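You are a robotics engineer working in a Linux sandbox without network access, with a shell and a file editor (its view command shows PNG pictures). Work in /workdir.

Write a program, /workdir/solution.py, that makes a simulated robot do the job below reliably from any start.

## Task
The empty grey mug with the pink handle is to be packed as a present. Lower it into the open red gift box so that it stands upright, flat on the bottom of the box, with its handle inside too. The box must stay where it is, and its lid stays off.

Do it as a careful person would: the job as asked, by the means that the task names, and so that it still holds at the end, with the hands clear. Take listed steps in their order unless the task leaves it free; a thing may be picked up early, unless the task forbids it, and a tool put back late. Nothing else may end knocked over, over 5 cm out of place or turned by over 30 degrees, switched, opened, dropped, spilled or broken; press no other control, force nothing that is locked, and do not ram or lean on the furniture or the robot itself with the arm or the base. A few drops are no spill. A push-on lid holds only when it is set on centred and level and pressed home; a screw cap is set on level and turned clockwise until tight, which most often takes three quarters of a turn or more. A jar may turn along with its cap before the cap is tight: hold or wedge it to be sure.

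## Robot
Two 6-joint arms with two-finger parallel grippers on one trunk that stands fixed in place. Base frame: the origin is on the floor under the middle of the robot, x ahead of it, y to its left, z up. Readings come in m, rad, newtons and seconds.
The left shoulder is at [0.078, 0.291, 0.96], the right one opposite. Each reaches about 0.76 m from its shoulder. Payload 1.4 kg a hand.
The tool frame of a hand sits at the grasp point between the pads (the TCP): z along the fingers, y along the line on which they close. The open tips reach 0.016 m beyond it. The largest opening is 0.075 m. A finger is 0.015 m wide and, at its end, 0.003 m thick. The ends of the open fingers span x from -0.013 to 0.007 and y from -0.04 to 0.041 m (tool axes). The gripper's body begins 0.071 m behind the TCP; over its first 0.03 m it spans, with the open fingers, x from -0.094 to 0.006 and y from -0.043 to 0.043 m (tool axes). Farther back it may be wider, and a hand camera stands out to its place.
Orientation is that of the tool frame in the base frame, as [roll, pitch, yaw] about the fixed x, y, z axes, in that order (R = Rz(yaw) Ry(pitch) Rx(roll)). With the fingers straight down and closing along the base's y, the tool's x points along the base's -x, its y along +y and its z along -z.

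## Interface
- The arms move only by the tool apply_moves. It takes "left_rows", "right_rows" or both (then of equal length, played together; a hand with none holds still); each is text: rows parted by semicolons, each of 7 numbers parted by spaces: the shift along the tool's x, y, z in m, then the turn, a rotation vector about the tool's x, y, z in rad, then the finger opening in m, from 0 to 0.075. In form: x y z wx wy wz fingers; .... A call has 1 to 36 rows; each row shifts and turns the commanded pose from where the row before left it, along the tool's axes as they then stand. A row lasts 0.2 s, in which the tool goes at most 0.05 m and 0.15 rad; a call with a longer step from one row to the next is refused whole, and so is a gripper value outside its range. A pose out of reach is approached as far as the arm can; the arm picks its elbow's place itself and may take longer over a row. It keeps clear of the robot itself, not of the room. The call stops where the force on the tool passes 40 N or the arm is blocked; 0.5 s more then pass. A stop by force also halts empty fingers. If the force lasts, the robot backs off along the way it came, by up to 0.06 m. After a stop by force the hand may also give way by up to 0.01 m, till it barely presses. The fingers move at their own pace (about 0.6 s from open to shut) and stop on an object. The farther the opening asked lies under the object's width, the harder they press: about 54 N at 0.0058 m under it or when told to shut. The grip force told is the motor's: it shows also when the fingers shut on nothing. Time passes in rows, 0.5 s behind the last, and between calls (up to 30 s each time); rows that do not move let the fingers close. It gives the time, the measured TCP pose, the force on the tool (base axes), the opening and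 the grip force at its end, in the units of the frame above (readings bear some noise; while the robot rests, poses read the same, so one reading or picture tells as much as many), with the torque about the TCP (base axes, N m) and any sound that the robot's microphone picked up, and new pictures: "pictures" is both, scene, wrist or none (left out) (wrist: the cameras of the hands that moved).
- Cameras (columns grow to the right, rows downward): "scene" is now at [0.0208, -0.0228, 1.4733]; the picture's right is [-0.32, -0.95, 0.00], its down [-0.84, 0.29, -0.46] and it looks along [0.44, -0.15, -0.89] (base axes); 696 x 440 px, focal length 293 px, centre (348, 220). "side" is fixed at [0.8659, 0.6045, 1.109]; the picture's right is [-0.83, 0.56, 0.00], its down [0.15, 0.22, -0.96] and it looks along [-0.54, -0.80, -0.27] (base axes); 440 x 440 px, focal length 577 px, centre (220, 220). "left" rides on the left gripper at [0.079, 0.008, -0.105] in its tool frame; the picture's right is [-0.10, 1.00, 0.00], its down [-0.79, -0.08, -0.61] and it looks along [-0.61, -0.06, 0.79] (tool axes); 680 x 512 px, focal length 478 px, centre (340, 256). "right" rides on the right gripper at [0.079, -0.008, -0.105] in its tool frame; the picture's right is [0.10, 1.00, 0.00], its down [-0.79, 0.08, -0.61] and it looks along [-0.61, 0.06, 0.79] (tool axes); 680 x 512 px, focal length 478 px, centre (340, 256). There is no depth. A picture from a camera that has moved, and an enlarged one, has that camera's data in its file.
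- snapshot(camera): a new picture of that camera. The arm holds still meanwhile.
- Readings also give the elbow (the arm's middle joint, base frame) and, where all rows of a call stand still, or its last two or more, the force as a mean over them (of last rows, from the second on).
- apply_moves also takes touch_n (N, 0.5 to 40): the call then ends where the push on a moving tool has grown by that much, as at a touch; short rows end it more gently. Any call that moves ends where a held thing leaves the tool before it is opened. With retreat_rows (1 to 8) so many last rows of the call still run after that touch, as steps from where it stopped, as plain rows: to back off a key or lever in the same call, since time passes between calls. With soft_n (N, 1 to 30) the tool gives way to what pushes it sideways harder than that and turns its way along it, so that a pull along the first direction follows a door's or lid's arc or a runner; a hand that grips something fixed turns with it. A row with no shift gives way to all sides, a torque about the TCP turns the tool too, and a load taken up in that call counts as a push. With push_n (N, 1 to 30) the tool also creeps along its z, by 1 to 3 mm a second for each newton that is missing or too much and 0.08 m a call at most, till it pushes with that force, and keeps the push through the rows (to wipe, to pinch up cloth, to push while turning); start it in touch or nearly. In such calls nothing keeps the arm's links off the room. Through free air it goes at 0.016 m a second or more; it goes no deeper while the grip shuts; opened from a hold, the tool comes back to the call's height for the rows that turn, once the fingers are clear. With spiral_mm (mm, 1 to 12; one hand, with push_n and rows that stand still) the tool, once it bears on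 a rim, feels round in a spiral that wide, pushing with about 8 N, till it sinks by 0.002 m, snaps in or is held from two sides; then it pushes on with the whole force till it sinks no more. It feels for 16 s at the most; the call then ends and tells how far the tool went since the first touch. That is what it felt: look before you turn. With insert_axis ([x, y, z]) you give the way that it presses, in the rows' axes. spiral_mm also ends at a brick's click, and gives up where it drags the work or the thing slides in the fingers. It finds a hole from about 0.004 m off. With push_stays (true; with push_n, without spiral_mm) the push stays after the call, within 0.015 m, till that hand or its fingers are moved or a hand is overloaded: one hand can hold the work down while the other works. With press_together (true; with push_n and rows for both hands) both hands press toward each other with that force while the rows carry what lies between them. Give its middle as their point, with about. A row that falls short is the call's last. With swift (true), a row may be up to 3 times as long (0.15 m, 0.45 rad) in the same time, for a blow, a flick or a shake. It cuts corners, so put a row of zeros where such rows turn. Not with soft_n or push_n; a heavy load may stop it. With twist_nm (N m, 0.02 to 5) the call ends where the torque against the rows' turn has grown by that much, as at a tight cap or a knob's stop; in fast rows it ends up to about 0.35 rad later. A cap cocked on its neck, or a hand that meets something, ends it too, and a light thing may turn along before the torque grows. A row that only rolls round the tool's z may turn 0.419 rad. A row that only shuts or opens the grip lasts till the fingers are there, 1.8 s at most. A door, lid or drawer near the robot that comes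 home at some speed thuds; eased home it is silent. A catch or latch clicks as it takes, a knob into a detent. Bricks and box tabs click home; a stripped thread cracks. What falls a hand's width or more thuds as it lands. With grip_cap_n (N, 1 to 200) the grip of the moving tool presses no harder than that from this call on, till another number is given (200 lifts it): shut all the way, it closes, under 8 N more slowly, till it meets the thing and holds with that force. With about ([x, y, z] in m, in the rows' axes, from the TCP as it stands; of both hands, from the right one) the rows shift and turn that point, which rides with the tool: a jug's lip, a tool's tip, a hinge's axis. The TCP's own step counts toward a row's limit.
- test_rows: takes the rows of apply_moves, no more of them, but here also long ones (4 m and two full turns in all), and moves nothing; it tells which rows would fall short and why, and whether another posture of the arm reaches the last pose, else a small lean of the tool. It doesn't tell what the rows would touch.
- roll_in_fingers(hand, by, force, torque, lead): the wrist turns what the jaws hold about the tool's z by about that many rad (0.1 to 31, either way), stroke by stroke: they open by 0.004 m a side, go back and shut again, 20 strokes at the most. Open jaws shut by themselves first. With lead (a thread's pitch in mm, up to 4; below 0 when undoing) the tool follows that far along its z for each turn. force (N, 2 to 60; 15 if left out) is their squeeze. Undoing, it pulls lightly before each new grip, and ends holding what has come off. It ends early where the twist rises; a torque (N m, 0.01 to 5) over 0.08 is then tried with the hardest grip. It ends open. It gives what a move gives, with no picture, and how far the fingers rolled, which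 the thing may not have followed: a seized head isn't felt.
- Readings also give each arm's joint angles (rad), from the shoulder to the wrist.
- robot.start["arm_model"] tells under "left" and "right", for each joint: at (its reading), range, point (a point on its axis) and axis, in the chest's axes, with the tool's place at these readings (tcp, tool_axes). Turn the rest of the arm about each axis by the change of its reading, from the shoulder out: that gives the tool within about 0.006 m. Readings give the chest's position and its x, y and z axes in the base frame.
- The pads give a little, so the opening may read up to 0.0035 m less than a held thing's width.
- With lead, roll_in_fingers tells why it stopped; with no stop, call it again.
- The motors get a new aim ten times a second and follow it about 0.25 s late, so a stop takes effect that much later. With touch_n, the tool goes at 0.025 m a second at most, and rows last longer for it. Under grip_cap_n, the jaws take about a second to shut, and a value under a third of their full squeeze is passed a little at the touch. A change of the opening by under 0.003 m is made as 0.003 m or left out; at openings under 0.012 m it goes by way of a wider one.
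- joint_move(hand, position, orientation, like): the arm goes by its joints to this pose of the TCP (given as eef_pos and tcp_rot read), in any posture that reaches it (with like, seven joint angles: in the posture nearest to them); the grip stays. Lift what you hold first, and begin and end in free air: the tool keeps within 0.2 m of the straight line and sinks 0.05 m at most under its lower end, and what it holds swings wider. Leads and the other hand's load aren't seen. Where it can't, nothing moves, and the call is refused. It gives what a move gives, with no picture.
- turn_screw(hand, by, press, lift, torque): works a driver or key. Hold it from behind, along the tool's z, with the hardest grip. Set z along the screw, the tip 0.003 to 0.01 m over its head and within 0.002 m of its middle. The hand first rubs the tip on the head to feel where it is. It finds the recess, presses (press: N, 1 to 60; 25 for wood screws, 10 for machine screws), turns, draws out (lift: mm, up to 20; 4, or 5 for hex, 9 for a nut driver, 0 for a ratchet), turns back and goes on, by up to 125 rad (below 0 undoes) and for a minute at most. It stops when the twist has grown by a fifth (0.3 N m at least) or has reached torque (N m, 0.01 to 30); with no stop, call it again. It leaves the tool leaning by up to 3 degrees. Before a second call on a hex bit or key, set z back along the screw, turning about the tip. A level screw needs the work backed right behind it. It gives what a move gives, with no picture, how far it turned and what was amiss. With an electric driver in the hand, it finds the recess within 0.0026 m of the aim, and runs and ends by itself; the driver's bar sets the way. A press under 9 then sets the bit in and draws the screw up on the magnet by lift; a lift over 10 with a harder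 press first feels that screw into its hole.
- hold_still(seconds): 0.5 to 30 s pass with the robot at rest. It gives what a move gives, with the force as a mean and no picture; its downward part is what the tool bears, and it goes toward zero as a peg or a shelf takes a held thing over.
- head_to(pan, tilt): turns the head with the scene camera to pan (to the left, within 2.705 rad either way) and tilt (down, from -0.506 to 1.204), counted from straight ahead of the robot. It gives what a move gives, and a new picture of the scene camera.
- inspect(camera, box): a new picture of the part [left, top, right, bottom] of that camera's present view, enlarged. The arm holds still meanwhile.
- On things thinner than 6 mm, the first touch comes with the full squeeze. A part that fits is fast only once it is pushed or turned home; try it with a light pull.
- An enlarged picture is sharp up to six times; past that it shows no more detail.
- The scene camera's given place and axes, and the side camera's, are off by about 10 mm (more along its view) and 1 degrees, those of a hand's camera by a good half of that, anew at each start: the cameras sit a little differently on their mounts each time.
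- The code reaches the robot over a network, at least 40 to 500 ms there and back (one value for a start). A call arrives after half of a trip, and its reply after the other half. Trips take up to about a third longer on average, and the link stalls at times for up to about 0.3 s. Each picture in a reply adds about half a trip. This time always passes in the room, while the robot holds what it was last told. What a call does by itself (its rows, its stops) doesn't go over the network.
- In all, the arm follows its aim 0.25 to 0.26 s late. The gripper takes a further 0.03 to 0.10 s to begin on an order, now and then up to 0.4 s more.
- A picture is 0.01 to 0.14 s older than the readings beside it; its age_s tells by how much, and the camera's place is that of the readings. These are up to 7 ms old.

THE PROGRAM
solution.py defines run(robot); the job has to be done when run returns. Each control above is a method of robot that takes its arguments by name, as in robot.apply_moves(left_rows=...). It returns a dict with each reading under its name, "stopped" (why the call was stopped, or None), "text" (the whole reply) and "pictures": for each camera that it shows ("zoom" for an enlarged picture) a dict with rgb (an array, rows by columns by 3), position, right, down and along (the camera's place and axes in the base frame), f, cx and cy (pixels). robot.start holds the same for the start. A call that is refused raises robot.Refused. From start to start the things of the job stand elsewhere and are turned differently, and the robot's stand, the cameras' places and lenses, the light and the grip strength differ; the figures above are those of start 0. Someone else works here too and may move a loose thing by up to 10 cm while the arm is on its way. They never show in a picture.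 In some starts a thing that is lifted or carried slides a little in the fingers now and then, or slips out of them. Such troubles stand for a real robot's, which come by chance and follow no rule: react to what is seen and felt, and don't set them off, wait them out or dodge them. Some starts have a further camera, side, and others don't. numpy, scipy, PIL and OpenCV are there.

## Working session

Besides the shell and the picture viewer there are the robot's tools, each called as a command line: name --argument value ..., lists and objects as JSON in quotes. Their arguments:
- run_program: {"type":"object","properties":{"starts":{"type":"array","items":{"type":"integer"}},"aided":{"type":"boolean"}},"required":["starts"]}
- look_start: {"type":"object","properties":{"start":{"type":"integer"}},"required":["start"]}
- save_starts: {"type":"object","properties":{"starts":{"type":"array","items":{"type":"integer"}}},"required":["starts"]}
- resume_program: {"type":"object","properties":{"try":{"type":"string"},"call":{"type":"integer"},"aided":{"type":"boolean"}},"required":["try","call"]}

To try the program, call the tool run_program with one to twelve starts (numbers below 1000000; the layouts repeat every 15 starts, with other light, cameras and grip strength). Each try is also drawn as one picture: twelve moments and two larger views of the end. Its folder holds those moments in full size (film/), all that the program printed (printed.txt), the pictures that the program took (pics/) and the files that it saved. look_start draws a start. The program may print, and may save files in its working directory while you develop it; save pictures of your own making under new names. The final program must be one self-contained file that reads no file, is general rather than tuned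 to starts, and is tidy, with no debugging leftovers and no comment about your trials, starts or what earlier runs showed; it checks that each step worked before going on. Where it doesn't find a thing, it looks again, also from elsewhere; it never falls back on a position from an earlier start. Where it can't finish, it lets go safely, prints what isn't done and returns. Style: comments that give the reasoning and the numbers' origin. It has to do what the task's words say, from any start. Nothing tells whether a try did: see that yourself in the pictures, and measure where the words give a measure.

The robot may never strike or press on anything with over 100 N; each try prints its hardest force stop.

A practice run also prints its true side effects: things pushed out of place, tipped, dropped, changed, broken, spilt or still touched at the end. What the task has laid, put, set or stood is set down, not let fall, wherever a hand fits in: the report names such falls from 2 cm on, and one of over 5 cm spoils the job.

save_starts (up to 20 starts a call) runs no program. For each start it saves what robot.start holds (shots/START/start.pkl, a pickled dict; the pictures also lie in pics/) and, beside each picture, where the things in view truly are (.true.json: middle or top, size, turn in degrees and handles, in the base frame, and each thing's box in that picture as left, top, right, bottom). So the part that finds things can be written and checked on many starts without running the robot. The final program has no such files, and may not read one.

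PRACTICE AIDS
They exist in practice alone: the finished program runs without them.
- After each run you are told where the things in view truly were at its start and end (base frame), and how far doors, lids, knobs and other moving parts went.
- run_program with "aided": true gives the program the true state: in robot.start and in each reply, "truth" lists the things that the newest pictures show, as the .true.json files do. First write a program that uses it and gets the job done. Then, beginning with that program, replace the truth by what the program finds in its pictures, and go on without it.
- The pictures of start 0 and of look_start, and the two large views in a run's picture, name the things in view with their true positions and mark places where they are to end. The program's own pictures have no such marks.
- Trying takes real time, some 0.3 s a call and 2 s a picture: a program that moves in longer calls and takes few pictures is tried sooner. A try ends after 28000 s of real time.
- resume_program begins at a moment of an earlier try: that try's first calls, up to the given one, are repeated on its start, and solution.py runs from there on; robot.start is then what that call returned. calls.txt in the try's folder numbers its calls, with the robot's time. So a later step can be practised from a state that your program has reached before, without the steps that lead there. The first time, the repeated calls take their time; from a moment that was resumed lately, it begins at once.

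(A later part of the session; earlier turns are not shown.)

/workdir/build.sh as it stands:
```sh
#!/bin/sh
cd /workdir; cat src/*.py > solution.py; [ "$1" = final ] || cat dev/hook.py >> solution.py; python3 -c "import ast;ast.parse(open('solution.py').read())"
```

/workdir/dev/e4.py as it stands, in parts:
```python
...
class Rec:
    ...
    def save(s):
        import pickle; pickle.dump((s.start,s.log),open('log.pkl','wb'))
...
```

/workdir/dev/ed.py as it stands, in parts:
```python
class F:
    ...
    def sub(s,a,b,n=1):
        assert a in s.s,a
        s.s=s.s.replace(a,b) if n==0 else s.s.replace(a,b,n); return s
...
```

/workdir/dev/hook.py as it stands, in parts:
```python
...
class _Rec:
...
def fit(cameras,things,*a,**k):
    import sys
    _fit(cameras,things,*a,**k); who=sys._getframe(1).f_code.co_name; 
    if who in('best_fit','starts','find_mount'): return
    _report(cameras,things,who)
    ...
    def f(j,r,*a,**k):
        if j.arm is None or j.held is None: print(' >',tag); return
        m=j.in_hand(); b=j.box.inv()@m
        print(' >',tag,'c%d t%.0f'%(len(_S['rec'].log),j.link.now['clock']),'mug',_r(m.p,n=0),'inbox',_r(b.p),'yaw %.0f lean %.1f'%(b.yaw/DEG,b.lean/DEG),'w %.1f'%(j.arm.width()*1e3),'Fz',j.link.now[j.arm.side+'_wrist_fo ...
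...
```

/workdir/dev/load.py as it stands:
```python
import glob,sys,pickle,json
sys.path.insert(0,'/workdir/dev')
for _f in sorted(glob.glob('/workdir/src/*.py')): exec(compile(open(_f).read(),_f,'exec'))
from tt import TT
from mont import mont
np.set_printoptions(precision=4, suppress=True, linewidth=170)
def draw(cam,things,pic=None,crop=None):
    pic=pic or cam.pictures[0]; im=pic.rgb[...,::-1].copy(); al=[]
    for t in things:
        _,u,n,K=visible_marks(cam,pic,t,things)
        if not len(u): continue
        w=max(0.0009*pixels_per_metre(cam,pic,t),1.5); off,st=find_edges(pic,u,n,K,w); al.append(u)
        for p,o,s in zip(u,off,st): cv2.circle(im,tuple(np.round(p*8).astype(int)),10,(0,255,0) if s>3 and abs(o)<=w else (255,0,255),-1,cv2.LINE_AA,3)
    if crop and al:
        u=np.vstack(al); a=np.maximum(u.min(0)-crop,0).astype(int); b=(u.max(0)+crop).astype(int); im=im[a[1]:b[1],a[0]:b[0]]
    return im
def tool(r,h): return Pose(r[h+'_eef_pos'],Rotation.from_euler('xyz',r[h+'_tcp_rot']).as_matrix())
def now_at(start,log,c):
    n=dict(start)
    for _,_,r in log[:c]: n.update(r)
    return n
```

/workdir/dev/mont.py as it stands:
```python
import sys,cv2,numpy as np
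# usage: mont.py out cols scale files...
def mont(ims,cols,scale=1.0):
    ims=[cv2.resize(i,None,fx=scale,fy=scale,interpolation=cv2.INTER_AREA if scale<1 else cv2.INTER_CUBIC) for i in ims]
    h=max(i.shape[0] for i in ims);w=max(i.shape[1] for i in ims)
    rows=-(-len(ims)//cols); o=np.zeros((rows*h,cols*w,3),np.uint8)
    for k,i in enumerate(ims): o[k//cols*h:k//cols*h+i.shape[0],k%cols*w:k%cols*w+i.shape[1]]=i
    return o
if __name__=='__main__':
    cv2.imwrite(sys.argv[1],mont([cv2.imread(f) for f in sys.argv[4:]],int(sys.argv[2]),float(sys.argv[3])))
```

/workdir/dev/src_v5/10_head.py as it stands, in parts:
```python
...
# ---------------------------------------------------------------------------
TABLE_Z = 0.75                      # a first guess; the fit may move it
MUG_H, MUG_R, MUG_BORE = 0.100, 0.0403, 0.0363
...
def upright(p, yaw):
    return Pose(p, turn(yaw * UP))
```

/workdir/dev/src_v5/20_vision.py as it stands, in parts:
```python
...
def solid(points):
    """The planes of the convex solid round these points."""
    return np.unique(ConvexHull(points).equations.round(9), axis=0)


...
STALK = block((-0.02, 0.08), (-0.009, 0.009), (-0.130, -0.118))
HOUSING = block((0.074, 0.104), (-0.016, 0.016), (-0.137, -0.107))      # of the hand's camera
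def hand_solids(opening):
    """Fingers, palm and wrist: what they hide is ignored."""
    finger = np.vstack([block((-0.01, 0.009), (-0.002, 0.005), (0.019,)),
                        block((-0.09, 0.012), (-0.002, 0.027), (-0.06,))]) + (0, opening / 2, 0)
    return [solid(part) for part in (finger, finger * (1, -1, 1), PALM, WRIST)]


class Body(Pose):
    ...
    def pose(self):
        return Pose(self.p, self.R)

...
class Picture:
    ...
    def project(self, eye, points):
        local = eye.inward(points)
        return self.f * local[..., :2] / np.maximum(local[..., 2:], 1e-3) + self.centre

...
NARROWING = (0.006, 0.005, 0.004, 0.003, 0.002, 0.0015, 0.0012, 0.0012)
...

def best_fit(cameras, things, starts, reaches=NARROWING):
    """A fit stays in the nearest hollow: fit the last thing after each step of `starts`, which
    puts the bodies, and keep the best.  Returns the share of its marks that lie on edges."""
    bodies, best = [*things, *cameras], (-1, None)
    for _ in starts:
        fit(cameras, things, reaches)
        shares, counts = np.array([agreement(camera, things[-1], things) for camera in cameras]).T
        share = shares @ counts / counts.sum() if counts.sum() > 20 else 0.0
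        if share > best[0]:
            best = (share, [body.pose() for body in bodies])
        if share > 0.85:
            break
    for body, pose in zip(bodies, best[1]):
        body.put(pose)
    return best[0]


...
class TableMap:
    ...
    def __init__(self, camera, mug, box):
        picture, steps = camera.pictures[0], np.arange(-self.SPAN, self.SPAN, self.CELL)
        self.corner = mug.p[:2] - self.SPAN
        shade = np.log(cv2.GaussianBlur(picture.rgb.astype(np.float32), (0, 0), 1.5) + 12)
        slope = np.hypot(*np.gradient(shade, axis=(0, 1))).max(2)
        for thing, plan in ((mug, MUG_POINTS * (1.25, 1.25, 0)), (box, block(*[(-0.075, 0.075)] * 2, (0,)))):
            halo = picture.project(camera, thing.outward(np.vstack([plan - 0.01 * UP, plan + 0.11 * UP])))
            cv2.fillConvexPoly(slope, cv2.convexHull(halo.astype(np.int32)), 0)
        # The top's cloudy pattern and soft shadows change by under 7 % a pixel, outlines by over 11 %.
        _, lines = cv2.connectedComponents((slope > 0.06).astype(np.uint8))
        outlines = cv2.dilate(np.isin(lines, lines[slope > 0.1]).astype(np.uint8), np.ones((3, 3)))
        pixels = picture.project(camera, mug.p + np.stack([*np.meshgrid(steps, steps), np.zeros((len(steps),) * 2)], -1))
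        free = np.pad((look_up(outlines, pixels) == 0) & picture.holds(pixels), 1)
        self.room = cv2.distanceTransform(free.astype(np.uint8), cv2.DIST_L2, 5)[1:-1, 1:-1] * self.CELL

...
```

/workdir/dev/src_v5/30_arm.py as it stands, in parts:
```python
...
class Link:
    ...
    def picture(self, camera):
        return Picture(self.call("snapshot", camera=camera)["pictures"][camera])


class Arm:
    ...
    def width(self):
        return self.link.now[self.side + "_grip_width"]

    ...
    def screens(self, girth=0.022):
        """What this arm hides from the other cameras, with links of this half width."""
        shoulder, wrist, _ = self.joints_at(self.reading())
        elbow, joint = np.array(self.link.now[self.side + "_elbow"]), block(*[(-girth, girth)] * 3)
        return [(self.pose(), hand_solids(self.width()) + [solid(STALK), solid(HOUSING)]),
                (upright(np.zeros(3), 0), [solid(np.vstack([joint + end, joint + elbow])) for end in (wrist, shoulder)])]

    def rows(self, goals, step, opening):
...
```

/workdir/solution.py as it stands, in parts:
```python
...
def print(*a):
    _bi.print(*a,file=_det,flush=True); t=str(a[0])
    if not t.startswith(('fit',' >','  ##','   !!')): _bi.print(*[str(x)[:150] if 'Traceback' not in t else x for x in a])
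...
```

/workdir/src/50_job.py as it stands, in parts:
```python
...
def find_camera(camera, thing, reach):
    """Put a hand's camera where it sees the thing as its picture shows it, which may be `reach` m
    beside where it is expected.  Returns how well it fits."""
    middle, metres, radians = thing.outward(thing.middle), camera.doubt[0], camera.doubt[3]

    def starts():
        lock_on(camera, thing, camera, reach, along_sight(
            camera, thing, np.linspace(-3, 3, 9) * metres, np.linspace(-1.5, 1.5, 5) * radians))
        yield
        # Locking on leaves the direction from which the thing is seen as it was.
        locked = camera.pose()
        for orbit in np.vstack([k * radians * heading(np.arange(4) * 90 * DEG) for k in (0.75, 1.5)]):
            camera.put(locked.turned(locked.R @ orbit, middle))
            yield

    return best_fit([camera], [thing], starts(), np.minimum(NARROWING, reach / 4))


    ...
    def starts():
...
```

View /workdir/runs/014_start59/film.png

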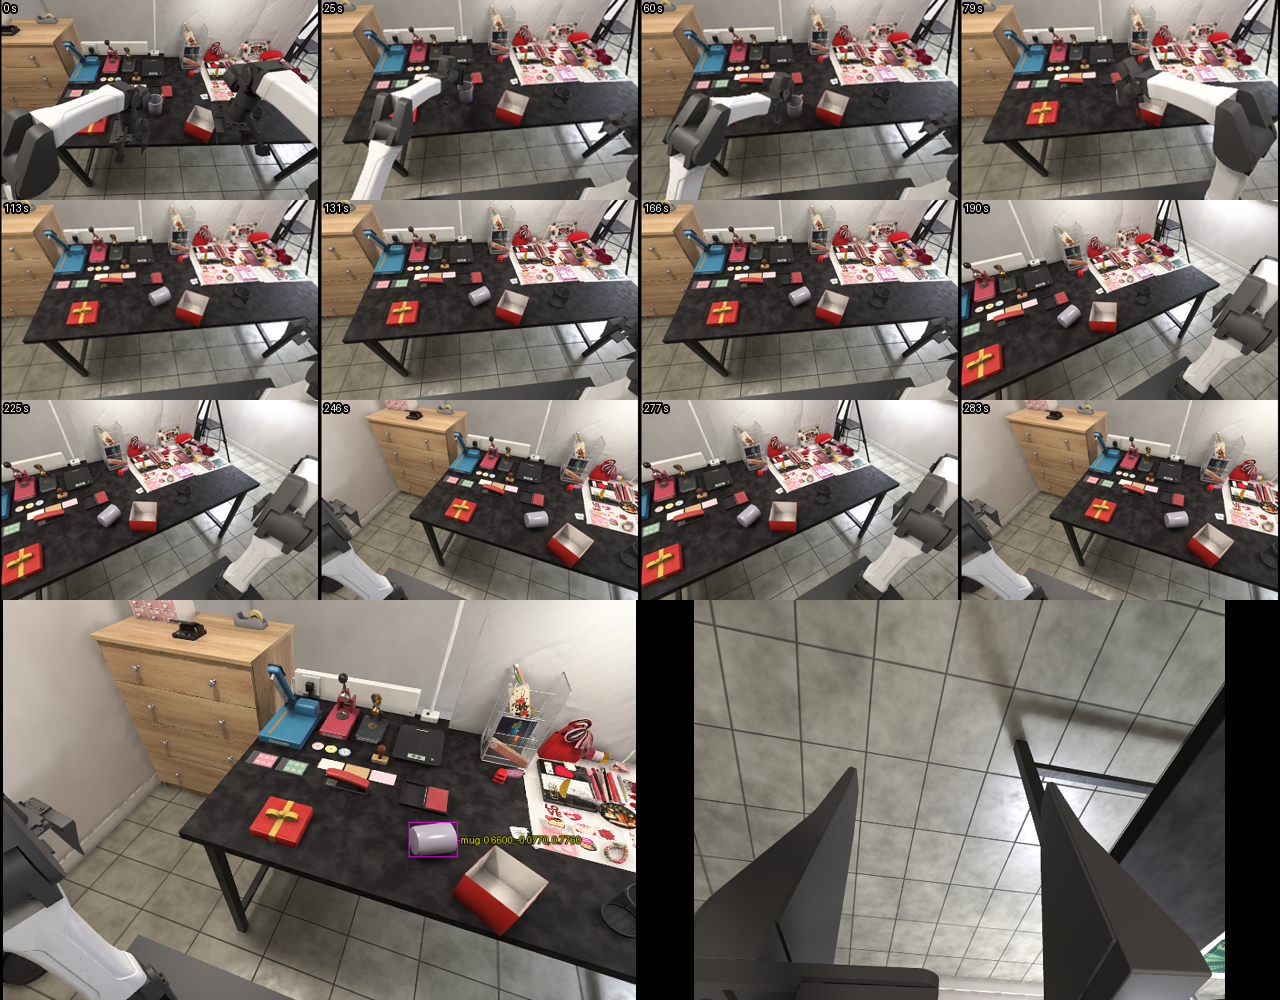

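```bash
cd /workdir && ./build.sh final && python3 - <<'EOF'
import ast,re,collections
s=open('solution.py').read(); t=ast.parse(s)
use=collections.Counter()
for n in ast.walk(t):
    if isinstance(n,ast.Name) and isinstance(n.ctx,ast.Load): use[n.id]+=1
    if isinstance(n,ast.Attribute) and isinstance(n.ctx,ast.Load): use[n.attr]+=1
for n in ast.walk(t):
    if isinstance(n,(ast.FunctionDef,ast.ClassDef)) and not use[n.name] and not n.name.startswith('__'): print('unused def',n.name)
    if isinstance(n,ast.Name) and isinstance(n.ctx,ast.Store) and not use[n.id] and n.id!='_': print('unused name',n.id,n.lineno)
    if isinstance(n,ast.Attribute) and isinstance(n.ctx,ast.Store) and not use[n.attr]: print('unused attr',n.attr,n.lineno)
    if isinstance(n,ast.FunctionDef):
        loads={m.id for m in ast.walk(n) if isinstance(m,ast.Name) and isinstance(m.ctx,ast.Load)}
        for a in n.args.args:
            if a.arg not in loads and a.arg!='self': print('unused arg',n.name,a.arg)
        for m in ast.walk(n):
            if isinstance(m,ast.Name) and isinstance(m.ctx,ast.Store) and m.id not in loads and m.id!='_': print('unused local',n.name,m.id)
for i,l in enumerate(s.split('\n'),1):
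    if len(l)>118: print('long',i,len(l))
    if re.search(r'\b(trial|starts?|truth|debug|runs?)\b',l) and ('#' in l or '"""' in l): print(i,l.strip()[:130])
print(len(s.split('\n')),'lines')
EOF
grep -n "open(\|pickle\|imwrite" solution.py
```

```text
unused def run
408 """A fit stays in the nearest hollow: fit the last thing after each step of `starts`, which
long 620 121
long 723 121
1417 lines
```

```bash
cd /workdir && python3 dev/su.py '014*' | cut -c1-200; grep -v "^fit" runs/014_start63/detail.txt | tail -8 | cut -c1-260
```

```text
014_start43 boxmove 1@c52 yaw 0 | maxtilt 3 | first watch tilt 3 foot 130 | inside clear [13, 13] tilt [0, 0] | watches 5 minshare 0.93 w ['9.0'] ['8.6'] spare 69
014_start53 boxmove 1@c78 yaw 0 | maxtilt 2 | first watch tilt 2 foot 144 | inside clear [11, 11] tilt [0, 0] | watches 5 minshare 0.86 w ['7.0', '7.0'] ['7.0'] spare 29
014_start54 boxmove 1@c73 yaw 0 | maxtilt 4 | first watch tilt 4 foot 131 | inside clear [11, 12] tilt [0, 0] | watches 5 minshare 0.88 w ['9.0'] ['8.2'] spare 74
014_start55 boxmove 1@c94 yaw 0 | maxtilt 7 | first watch tilt 7 foot 140 | inside clear [9, 11] tilt [0, 0] | watches 5 minshare 0.87 w ['7.7', '9.5'] ['7.9'] spare 14
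014_start56 boxmove 1@c71 yaw 0 | maxtilt 3 | first watch tilt 3 foot 144 | inside clear [9, 9] tilt [1, 1] | watches 5 minshare 0.84 w ['8.0'] ['7.5'] spare 23
014_start57 boxmove 1@c109 yaw 0 | maxtilt 4 | first watch tilt 3 foot 129 | inside clear [11, 12, 13] tilt [0, 3, 1] | watches 6 minshare 0.80 w ['7.7', '6.9'] ['6.7'] spare 22
014_start58 boxmove 1@c60 yaw 0 | maxtilt 2 | first watch tilt 2 foot 132 | inside clear [11, 10, 10] tilt [0, 0, 0] | watches 5 minshare 0.93 w ['8.0'] ['7.8'] spare 59
014_start59 boxmove 0@c0 yaw 0 | maxtilt 89 | first watch tilt 0 foot 0 | inside clear [] tilt [] | watches 0 minshare 0.00 w ['7.4', '8.8'] [] spare 40
014_start60 boxmove 1@c92 yaw 0 | maxtilt 3 | first watch tilt 0 foot 145 | inside clear [12, 12] tilt [1, 0] | watches 5 minshare 0.81 w ['7.0', '8.6'] ['8.2'] spare 23
014_start61 boxmove 1@c57 yaw 0 | maxtilt 4 | first watch tilt 4 foot 135 | inside clear [9, 9] tilt [0, 0] | watches 5 minshare 0.88 w ['7.8'] ['7.6'] spare 7
014_start62 boxmove 1@c60 yaw 0 | maxtilt 3 | first watch tilt 3 foot 144 | inside clear [13, 13] tilt [1, 2] | watches 5 minshare 0.74 w ['7.4'] ['7.1'] spare 63
014_start63 boxmove 1@c70 yaw 0 | maxtilt 4 | first watch tilt 4 foot 137 | inside clear [10, 10] tilt [0, 0] | watches 5 minshare 0.79 w ['8.0'] ['7.1'] spare 74
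 > steer c57 t76 mug [617.0, -405.0, 813.0] inbox [8.6, -9.3, 63.5] yaw 134 lean 0.2 w 7.1 Fz -0.6 spare 107 off [0.0, -0.7, -0.5] TRUE mug [595.0, -407.0] y159 tilt 0 foot 64 box [599.0, -411.0] y46 clear 10
 > watch c59 t76 mug [616.0, -407.0, 815.0] inbox [7.1, -11.0, 65.0] yaw 133 lean 0.0 w 7.1 Fz -0.6 spare 107 TRUE mug [595.0, -407.0] y159 tilt 0 foot 64 box [599.0, -411.0] y46 clear 10
 > steer c63 t82 mug [616.0, -403.0, 775.0] inbox [9.4, -8.6, 25.4] yaw 133 lean 0.2 w 7.1 Fz -0.8 spare 119 off [-0.1, 0.6, -0.6] TRUE mug [595.0, -403.0] y159 tilt 0 foot 25 box [599.0, -411.0] y46 clear 10
 > watch c65 t82 mug [616.0, -403.0, 776.0] inbox [9.7, -7.8, 26.5] yaw 133 lean 0.1 w 7.1 Fz -0.8 spare 119 TRUE mug [595.0, -403.0] y159 tilt 0 foot 25 box [599.0, -411.0] y46 clear 10
 > let_go c75 t95 mug [610.0, -403.0, 789.0] inbox [5.2, -3.6, 39.6] yaw 133 lean 2.1 w 20.1 Fz -3.1 spare 110 TRUE mug [600.0, -404.0] y157 tilt 0 foot 4 box [599.0, -411.0] y46 clear 8
 > survey packed True ('mug', [0.6, -0.404, 0.804], 157.0, 0, 0.754) ('box', [0.599, -0.411, 0.799], 46.0, 0, 0.75)
Done: the mug stands in the box, handle inside, and the hands are clear.
calls 81 cpu 10
```

```bash
cd /workdir && python3 - <<'EOF'
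exec(open('dev/ed.py').read())
with F('src/10_head.py') as f:
    f.sub("TABLE_Z = 0.75                      # a first guess; the fit may move it","TABLE_Z = 0.75                      # the table's top; the head camera's height is fitted to it")
with F('src/20_vision.py') as f:
    f.sub("def best_fit(cameras, things, starts, reaches=NARROWING):","def best_fit(cameras, things, seeds, reaches=NARROWING):")
    f.sub("after each step of `starts`, which","after each step of `seeds`, which")
    f.sub("for _ in starts:","for _ in seeds:")
    f.sub('''        pixels = picture.project(camera, mug.p + np.stack([*np.meshgrid(steps, steps), np.zeros((len(steps),) * 2)], -1))
''','''        xs, ys = np.meshgrid(steps, steps)
        pixels = picture.project(camera, mug.p + np.stack([xs, ys, np.zeros_like(xs)], -1))
''')
with F('src/30_arm.py') as f:
    f.sub('''        return [(self.pose(), hand_solids(self.width()) + [solid(STALK), solid(HOUSING)]),
                (upright(np.zeros(3), 0), [solid(np.vstack([joint + end, joint + elbow])) for end in (wrist, shoulder)])]
''','''        links = [solid(np.vstack([joint + end, joint + elbow])) for end in (wrist, shoulder)]
        return [(self.pose(), hand_solids(self.width()) + [solid(STALK), solid(HOUSING)]),
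                (upright(np.zeros(3), 0), links)]
''')
s=open('src/50_job.py').read().replace('def starts():','def seeds():').replace(', starts(), ',', seeds(), '); open('src/50_job.py','w').write(s)
s=open('dev/hook.py').read().replace("'starts'","'seeds'"); open('dev/hook.py','w').write(s)
EOF
./build.sh final; grep -n "starts" solution.py; python3 -c "import ast;ast.parse(open('solution.py').read())"; awk 'length>118' solution.py | wc -l; tail -3 solution.py; md5sum solution.py
```

```text
0
    print("Not done: the mug is not packed (%s)." % reason)


a1b495da92db40a49b16d9db2eaf5c92  solution.py
```

run_program --starts '[105,106,107,108,109,110,111,112,113,114,115,116]'

```text
start 105: the program ran to its end; ended at 108 s after 79 calls; force stops 0; side effects: none; picture: runs/015_start105/film.png
truly, at the start (base frame, m): mug middle [0.631, 0.139, 0.8], turned 161.0 degrees; gift box top [0.562, -0.088, 0.754], turned 52.0 degrees; gift box middle [0.562, -0.088, 0.798], turned 52.0 degrees; pen pot middle [0.59, -0.356, 0.799], turned -90.0 degrees; box lid middle [0.59, 0.33, 0.776], turned -90.0 degrees
truly, at the end (base frame, m): mug middle [0.562, -0.083, 0.804], turned 167.0 degrees; gift box top [0.562, -0.088, 0.754], turned 52.0 degrees; pen pot middle [0.59, -0.356, 0.799], turned -90.0 degrees; box lid middle [0.59, 0.33, 0.776], turned -90.0 degrees
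truly, parts that move: stapler arm turns from 0 (shut) to 9 (open) degrees: -0 at the start, -0 to -0 on the way, -0 at the end; ink pad lid turns from 0 (shut) to 180 (open) degrees: 180 at the start, 180 to 180 on the way, 180 at the end; kitchen scale tare button slides from 0 (shut) to 2 (open) mm: -0 at the start, -0 to -0 on the way, -0 at the end
Done: the mug stands in the box, handle inside, and the hands are clear.

start 106: the program ran to its end; ended at 169 s after 102 calls; force stops 0; side effects: none; picture: runs/015_start106/film.png
truly, at the start (base frame, m): mug middle [0.667, 0.09, 0.8], turned -133.0 degrees; gift box top [0.592, -0.109, 0.754], turned -150.0 degrees; box lid middle [0.64, 0.28, 0.776], turned -90.0 degrees; gift box middle [0.592, -0.109, 0.798], turned -150.0 degrees; pen pot middle [0.64, -0.355, 0.799], turned -90.0 degrees
truly, at the end (base frame, m): mug middle [0.59, -0.11, 0.804], turned -125.0 degrees
truly, parts that move: stapler arm turns from 0 (shut) to 9 (open) degrees: -0 at the start, -0 to -0 on the way, -0 at the end; ink pad lid turns from 0 (shut) to 180 (open) degrees: 180 at the start, 180 to 180 on the way, 180 at the end
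Done: the mug stands in the box, handle inside, and the hands are clear.

start 107: the program ran to its end; ended at 110 s after 82 calls; force stops 0; side effects: none; picture: runs/015_start107/film.png
truly, at the start (base frame, m): mug middle [0.475, 0.152, 0.8], turned 71.0 degrees; gift box middle [0.609, -0.204, 0.798], turned -179.0 degrees; box lid middle [0.54, 0.33, 0.776], turned -90.0 degrees; pen pot middle [0.54, -0.501, 0.799], turned -90.0 degrees
truly, at the end (base frame, m): mug middle [0.622, -0.204, 0.804], turned 29.0 degrees; pen pot middle [0.54, -0.501, 0.799], turned -90.0 degrees; box lid middle [0.54, 0.33, 0.776], turned -90.0 degrees
truly, parts that move: stapler arm turns from 0 (shut) to 9 (open) degrees: -0 at the start, -0 to -0 on the way, -0 at the end; ink pad lid turns from 0 (shut) to 180 (open) degrees: 180 at the start, 180 to 180 on the way, 180 at the end; punch button slides from 0 (shut) to 6 (open) mm: -0 at the start, -0 to -0 on the way, -0 at the end
Starting over: the mug is no longer under the hand.
Done: the mug stands in the box, handle inside, and the hands are clear.

start 108: the program ran to its end; ended at 105 s after 80 calls; force stops 0; side effects: none; picture: runs/015_start108/film.png
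truly, at the start (base frame, m): mug middle [0.509, -0.052, 0.8], turned -131.0 degrees; box lid middle [0.59, 0.28, 0.776], turned -90.0 degrees; gift box middle [0.599, -0.411, 0.798], turned 46.0 degrees
truly, at the end (base frame, m): mug middle [0.597, -0.406, 0.804], turned 159.0 degrees; pen pot middle [0.59, -0.571, 0.799], turned -90.0 degrees; gift box middle [0.599, -0.411, 0.799], turned 46.0 degrees
truly, parts that move: ink pad lid turns from 0 (shut) to 180 (open) degrees: 180 at the start, 180 to 180 on the way, 180 at the end; stapler arm turns from 0 (shut) to 9 (open) degrees: -0 at the start, -0 to -0 on the way, -0 at the end
Starting over: the mug is no longer under the hand.
Done: the mug stands in the box, handle inside, and the hands are clear.

start 109: the program ran to its end; ended at 140 s after 106 calls; force stops 0; side effects: none; picture: runs/015_start109/film.png
truly, at the start (base frame, m): mug middle [0.634, 0.052, 0.8], turned -112.0 degrees; box lid middle [0.64, 0.38, 0.776], turned -90.0 degrees
truly, at the end (base frame, m): mug middle [0.651, -0.159, 0.804], turned -115.0 degrees
truly, parts that move: stapler arm turns from 0 (shut) to 9 (open) degrees: -0 at the start, -0 to -0 on the way, -0 at the end; ink pad lid turns from 0 (shut) to 180 (open) degrees: 180 at the start, 180 to 180 on the way, 180 at the end; kitchen scale tare button slides from 0 (shut) to 2 (open) mm: -0 at the start, -0 to -0 on the way, -0 at the end; punch button slides from 0 (shut) to 6 (open) mm: -0 at the start, -0 to -0 on the way, -0 at the end
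Done: the mug stands in the box, handle inside, and the hands are clear.

start 110: the program ran to its end; ended at 98 s after 68 calls; force stops 0; side effects: none; picture: runs/015_start110/film.png
truly, at the start (base frame, m): mug middle [0.617, 0.091, 0.8], turned 33.0 degrees; gift box middle [0.643, -0.128, 0.798], turned -88.0 degrees; pen pot middle [0.688, -0.4, 0.799], turned -90.0 degrees
truly, at the end (base frame, m): mug middle [0.655, -0.122, 0.804], turned 30.0 degrees
truly, parts that move: ink pad lid turns from 0 (shut) to 180 (open) degrees: 180 at the start, 180 to 180 on the way, 180 at the end; stapler arm turns from 0 (shut) to 9 (open) degrees: -0 at the start, -0 to -0 on the way, -0 at the end
Done: the mug stands in the box, handle inside, and the hands are clear.

start 111: the program ran to its end; ended at 133 s after 100 calls; force stops 0; side effects: none; picture: runs/015_start111/film.png
truly, at the start (base frame, m): mug middle [0.632, 0.111, 0.8], turned -91.0 degrees; gift box middle [0.581, -0.166, 0.798], turned 164.0 degrees; box lid middle [0.59, 0.38, 0.776], turned -90.0 degrees; pen pot middle [0.634, -0.35, 0.799], turned -90.0 degrees
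truly, at the end (base frame, m): mug middle [0.579, -0.16, 0.804], turned -172.0 degrees; box lid middle [0.59, 0.38, 0.776], turned -90.0 degrees
truly, parts that move: stapler arm turns from 0 (shut) to 9 (open) degrees: -0 at the start, -0 to -0 on the way, -0 at the end; ink pad lid turns from 0 (shut) to 180 (open) degrees: 180 at the start, 180 to 180 on the way, 180 at the end; kitchen scale tare button slides from 0 (shut) to 2 (open) mm: -0 at the start, -0 to -0 on the way, -0 at the end
Starting over: the mug is no longer under the hand.
Starting over: the right arm was stopped (stopped in row 2 (right hand): the held thing left the tool; the commanded pose is now the measured one).
Done: the mug stands in the box, handle inside, and the hands are clear.

start 112: the program ran to its end; ended at 89 s after 64 calls; force stops 0; side effects: none; picture: runs/015_start112/film.png
truly, at the start (base frame, m): mug middle [0.477, 0.16, 0.8], turned 153.0 degrees; box lid middle [0.54, 0.38, 0.776], turned -90.0 degrees; gift box middle [0.529, -0.164, 0.798], turned 121.0 degrees; pen pot middle [0.54, -0.319, 0.799], turned -90.0 degrees
truly, at the end (base frame, m): mug middle [0.531, -0.157, 0.804], turned 146.0 degrees; box lid middle [0.54, 0.38, 0.776], turned -90.0 degrees; pen pot middle [0.54, -0.319, 0.799], turned -90.0 degrees
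truly, parts that move: stapler arm turns from 0 (shut) to 9 (open) degrees: -0 at the start, -0 to -0 on the way, -0 at the end; ink pad lid turns from 0 (shut) to 180 (open) degrees: 180 at the start, 180 to 180 on the way, 180 at the end
Done: the mug stands in the box, handle inside, and the hands are clear.

start 113: the program ran to its end; ended at 269 s after 188 calls; force stops 0; side effects: none; picture: runs/015_start113/film.png
truly, at the start (base frame, m): mug middle [0.576, 0.069, 0.8], turned 40.0 degrees; gift box top [0.53, -0.105, 0.754], turned -144.0 degrees; box lid middle [0.54, 0.33, 0.776], turned -90.0 degrees; gift box middle [0.53, -0.105, 0.798], turned -144.0 degrees; pen pot middle [0.54, -0.337, 0.799], turned -90.0 degrees; stapler arm middle [0.755, 0.198, 0.791], turned to -0.0 degrees (shut 0.0, open 9.0); stapler middle [0.755, 0.2, 0.766], turned -90.0 degrees
truly, at the end (base frame, m): mug middle [0.547, -0.145, 0.804], turned -22.0 degrees; pen pot middle [0.54, -0.337, 0.799], turned -90.0 degrees; box lid middle [0.54, 0.33, 0.776], turned -90.0 degrees
truly, parts that move: stapler arm turns from 0 (shut) to 9 (open) degrees: -0 at the start, -0 to -0 on the way, -0 at the end; ink pad lid turns from 0 (shut) to 180 (open) degrees: 180 at the start, 180 to 180 on the way, 180 at the end
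Starting over: the mug is no longer under the hand.
Starting over: the right arm was stopped (stopped in row 8 (right hand): the held thing left the tool; the commanded pose is now the measured one).
Starting over: I can't see the mug in the hand.
Done: the mug stands in the box, handle inside, and the hands are clear.

start 114: the program ran to its end; ended at 92 s after 70 calls; force stops 0; side effects: none; picture: runs/015_start114/film.png
truly, at the start (base frame, m): mug middle [0.557, 0.02, 0.8], turned -127.0 degrees; box lid middle [0.59, 0.33, 0.776], turned -90.0 degrees; gift box middle [0.595, -0.158, 0.798], turned -137.0 degrees
truly, at the end (base frame, m): mug middle [0.59, -0.162, 0.804], turned -112.0 degrees; box lid middle [0.59, 0.33, 0.776], turned -90.0 degrees
truly, parts that move: ink pad lid turns from 0 (shut) to 180 (open) degrees: 180 at the start, 180 to 180 on the way, 180 at the end; stapler arm turns from 0 (shut) to 9 (open) degrees: -0 at the start, -0 to -0 on the way, -0 at the end; punch button slides from 0 (shut) to 6 (open) mm: -0 at the start, -0 to -0 on the way, -0 at the end; kitchen scale tare button slides from 0 (shut) to 2 (open) mm: -0 at the start, -0 to -0 on the way, -0 at the end
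Done: the mug stands in the box, handle inside, and the hands are clear.

start 115: the program ran to its end; ended at 254 s after 157 calls; force stops 0; side effects: none; picture: runs/015_start115/film.png
truly, at the start (base frame, m): mug middle [0.677, 0.061, 0.8], turned -70.0 degrees; gift box middle [0.703, -0.146, 0.798], turned -131.0 degrees; box lid middle [0.64, 0.38, 0.776], turned -90.0 degrees; pen pot middle [0.64, -0.478, 0.799], turned -90.0 degrees
truly, at the end (base frame, m): mug middle [0.712, -0.149, 0.804], turned -22.0 degrees; pen pot middle [0.64, -0.478, 0.799], turned -90.0 degrees
truly, parts that move: stapler arm turns from 0 (shut) to 9 (open) degrees: -0 at the start, -0 to -0 on the way, -0 at the end; ink pad lid turns from 0 (shut) to 180 (open) degrees: 180 at the start, 180 to 180 on the way, 180 at the end; kitchen scale tare button slides from 0 (shut) to 2 (open) mm: -0 at the start, -0 to -0 on the way, -0 at the end; punch button slides from 0 (shut) to 6 (open) mm: -0 at the start, -0 to -0 on the way, -0 at the end
Starting over: the mug is no longer under the hand.
Starting over: the right arm was stopped (stopped in row 6 (right hand): the held thing left the tool; the commanded pose is now the measured one).
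Done: the mug stands in the box, handle inside, and the hands are clear.

start 116: the program ran to its end; ended at 237 s after 192 calls; force stops 1, the hardest at 40 N; side effects: none; picture: runs/015_start116/film.png
truly, at the start (base frame, m): mug middle [0.566, 0.118, 0.8], turned -78.0 degrees; box lid middle [0.59, 0.28, 0.776], turned -90.0 degrees; gift box middle [0.6, -0.055, 0.798], turned 69.0 degrees; pen pot middle [0.59, -0.377, 0.799], turned -90.0 degrees
truly, at the end (base frame, m): mug middle [0.601, -0.059, 0.804], turned -86.0 degrees; pen pot middle [0.59, -0.377, 0.799], turned -90.0 degrees
truly, parts that move: stapler arm turns from 0 (shut) to 9 (open) degrees: -0 at the start, -0 to -0 on the way, -0 at the end; ink pad lid turns from 0 (shut) to 180 (open) degrees: 180 at the start, 180 to 180 on the way, 180 at the end
Starting over: the mug is no longer where it was.
Starting over: the left arm was stopped (stopped in row 1 (left hand): the force on the tool passed its limit at 40 N (the readings are from after the stop); the commanded pose is now the measured one).
Done: the mug stands in the box, handle inside, and the hands are clear.
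```

View /workdir/runs/015_start113/film.png

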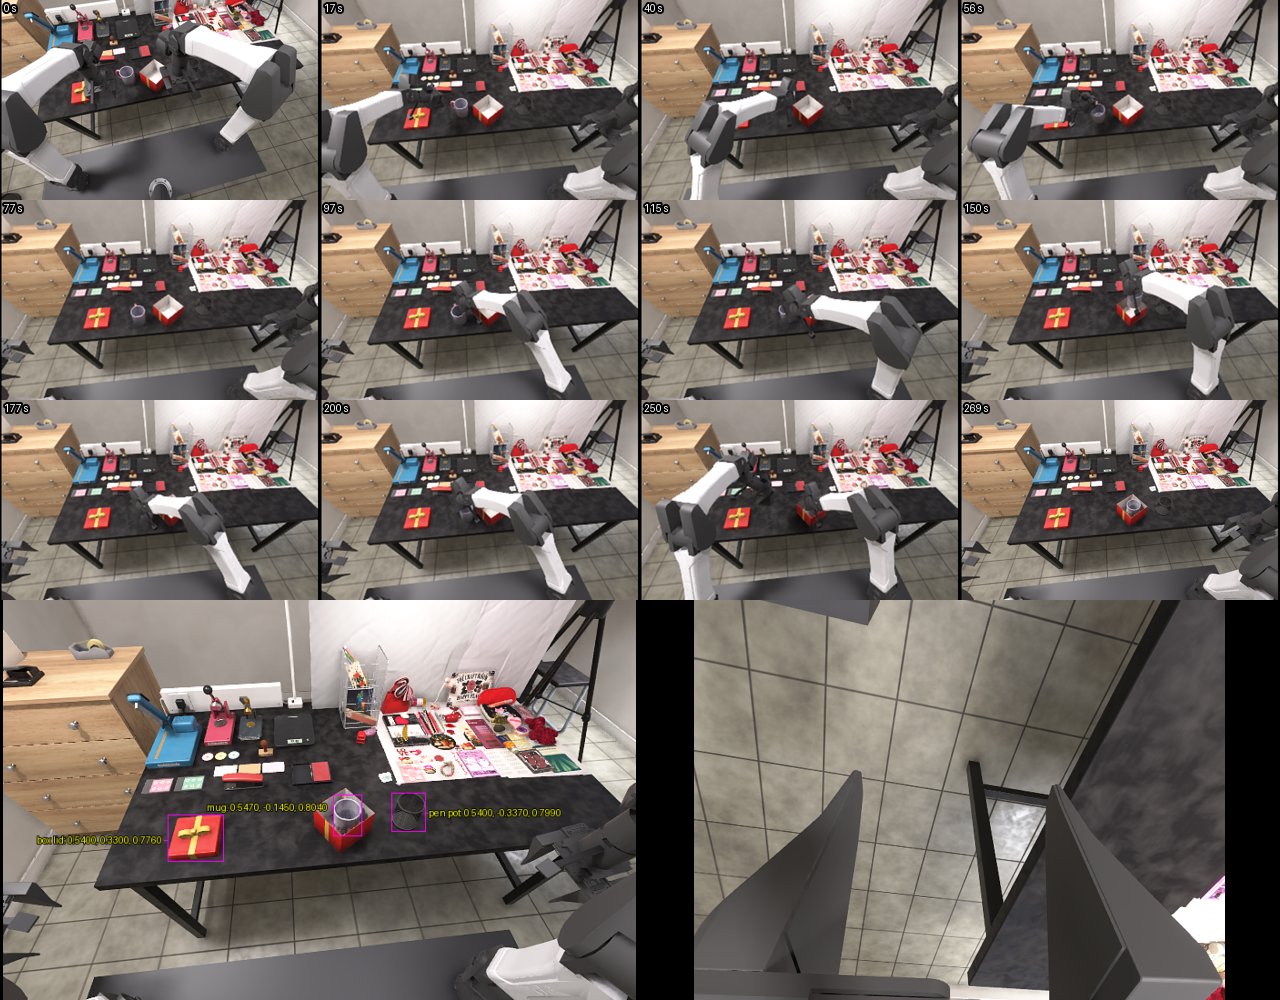

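View /workdir/runs/015_start116/film.png

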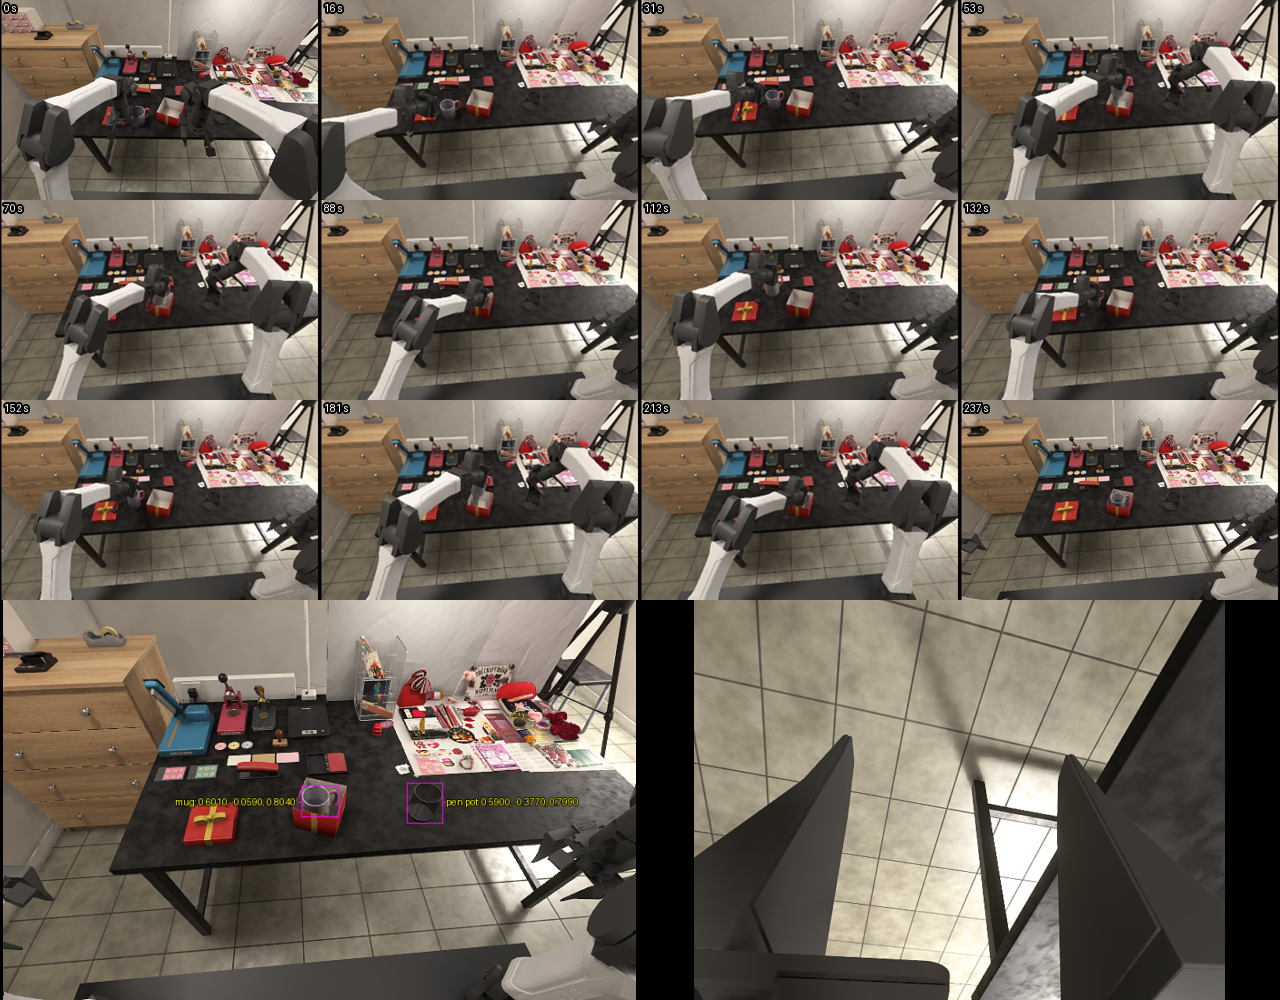

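```bash
cd /workdir && ls runs/015_start113 runs/015_start113/film; ls runs/015_start113/pics | grep png | tr '\n' ' '; head -5 runs/015_start113/calls.txt | cut -c1-250
```

```text
runs/015_start113:
calls.txt
film
film.png
pics
printed.txt
solution.py

runs/015_start113/film:
00_0s.png
01_17s.png
02_40s.png
03_56s.png
04_77s.png
05_97s.png
06_115s.png
07_150s.png
08_177s.png
09_200s.png
10_250s.png
11_269s.png
000_left.png 000_right.png 000_scene.png 000_side.png 002_left.png 005_right.png 006_scene.png 007_zoom.png 008_zoom.png 009_zoom.png 012_zoom.png 013_left.png 015_left.png 021_scene.png 022_zoom.png 023_zoom.png 024_zoom.png 027_zoom.png 028_left.png 030_left.png 059_scene.png 060_zoom.png 061_zoom.png 062_zoom.png 065_zoom.png 066_right.png 068_right.png 083_scene.png 084_zoom.png 085_zoom.png 086_zoom.png 089_zoom.png 090_right.png 092_right.png 105_left.png 107_left.png 108_zoom.png 109_left.png 112_zoom.png 113_left.png 148_scene.png 149_zoom.png 150_zoom.png 151_zoom.png 153_zoom.png 154_right.png 156_right.png 170_left.png 172_left.png 173_zoom.png 174_left.png 178_zoom.png 179_left.png 182_zoom.png 183_left.png 191_zoom.png 192_left.png 199_zoom.png 200_left.png 217_scene.png 218_zoom.png 1 3.4 s apply_moves
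2 3.6 s snapshot
3 7.2 s apply_moves
4 7.3 s snapshot
5 8.8 s head_to
```

```bash
cd /workdir && P=runs/015_start113/pics; python3 - <<'EOF'
from PIL import Image,ImageDraw
P='runs/015_start113/pics/'
out=Image.new('RGB',(1290,620))
for i,n in enumerate(['006','021','059','083','148','217']):
    im=Image.open(P+n+'_scene.png').crop((280,170,452,294)).resize((430,310),Image.LANCZOS); ImageDraw.Draw(im).text((3,3),n,fill='yellow'); out.paste(im,(i%3*430,i//3*310))
out.save('/tmp/a.png')
EOF
python3 dev/mont.py /tmp/b.png 3 0.62 $P/065_zoom.png $P/068_right.png $P/089_zoom.png $P/108_zoom.png $P/109_left.png $P/092_right.png $P/112_zoom.png $P/113_left.png $P/153_zoom.png; sed -n '50,100p' runs/015_start113/calls.txt | tr '\n' ';' | sed 's/apply_moves/m/g'; echo; cat $P/006_scene.json | tr -d ' \n' | cut -c1-300
```

```text
50 79.3 s inspect;51 80.1 s inspect;52 85.2 s m;53 85.4 s inspect;54 85.6 s snapshot;55 87.7 s m;56 87.9 s snapshot;57 89.8 s m;58 91.4 s m;59 92.2 s m;60 93.1 s m;61 93.9 s m;62 95.4 s m;63 97.4 s m;64 99.9 s m;65 101.0 s m;66 102.4 s m;67 107.1 s m;68 108.2 s head_to;69 108.8 s inspect;70 109.3 s inspect;71 110.1 s inspect;72 115.0 s m;73 115.2 s inspect;74 115.4 s snapshot;75 117.5 s m;76 117.7 s snapshot;77 119.3 s m;78 120.2 s m;79 121.8 s m;80 122.7 s m;81 124.1 s m;82 126.1 s m;83 128.6 s m;84 131.0 s m;85 137.4 s m;86 137.6 s snapshot;87 139.0 s m;88 139.1 s snapshot;89 139.5 s inspect;90 139.7 s snapshot;91 141.2 s m;92 142.3 s m;93 142.4 s inspect;94 142.6 s snapshot;95 150.2 s m;96 151.1 s m;97 153.5 s m;98 154.7 s m;99 156.0 s m;100 157.2 s m;
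{"position":[0.0405,-0.0086,1.4908],"right":[-0.0984,-0.9951,0.0],"down":[-0.7605,0.0752,-0.6449],"along":[0.6418,-0.0635,-0.7642],"f":306.2,"cx":348.0,"cy":220.0,"age_s":0.043}
```

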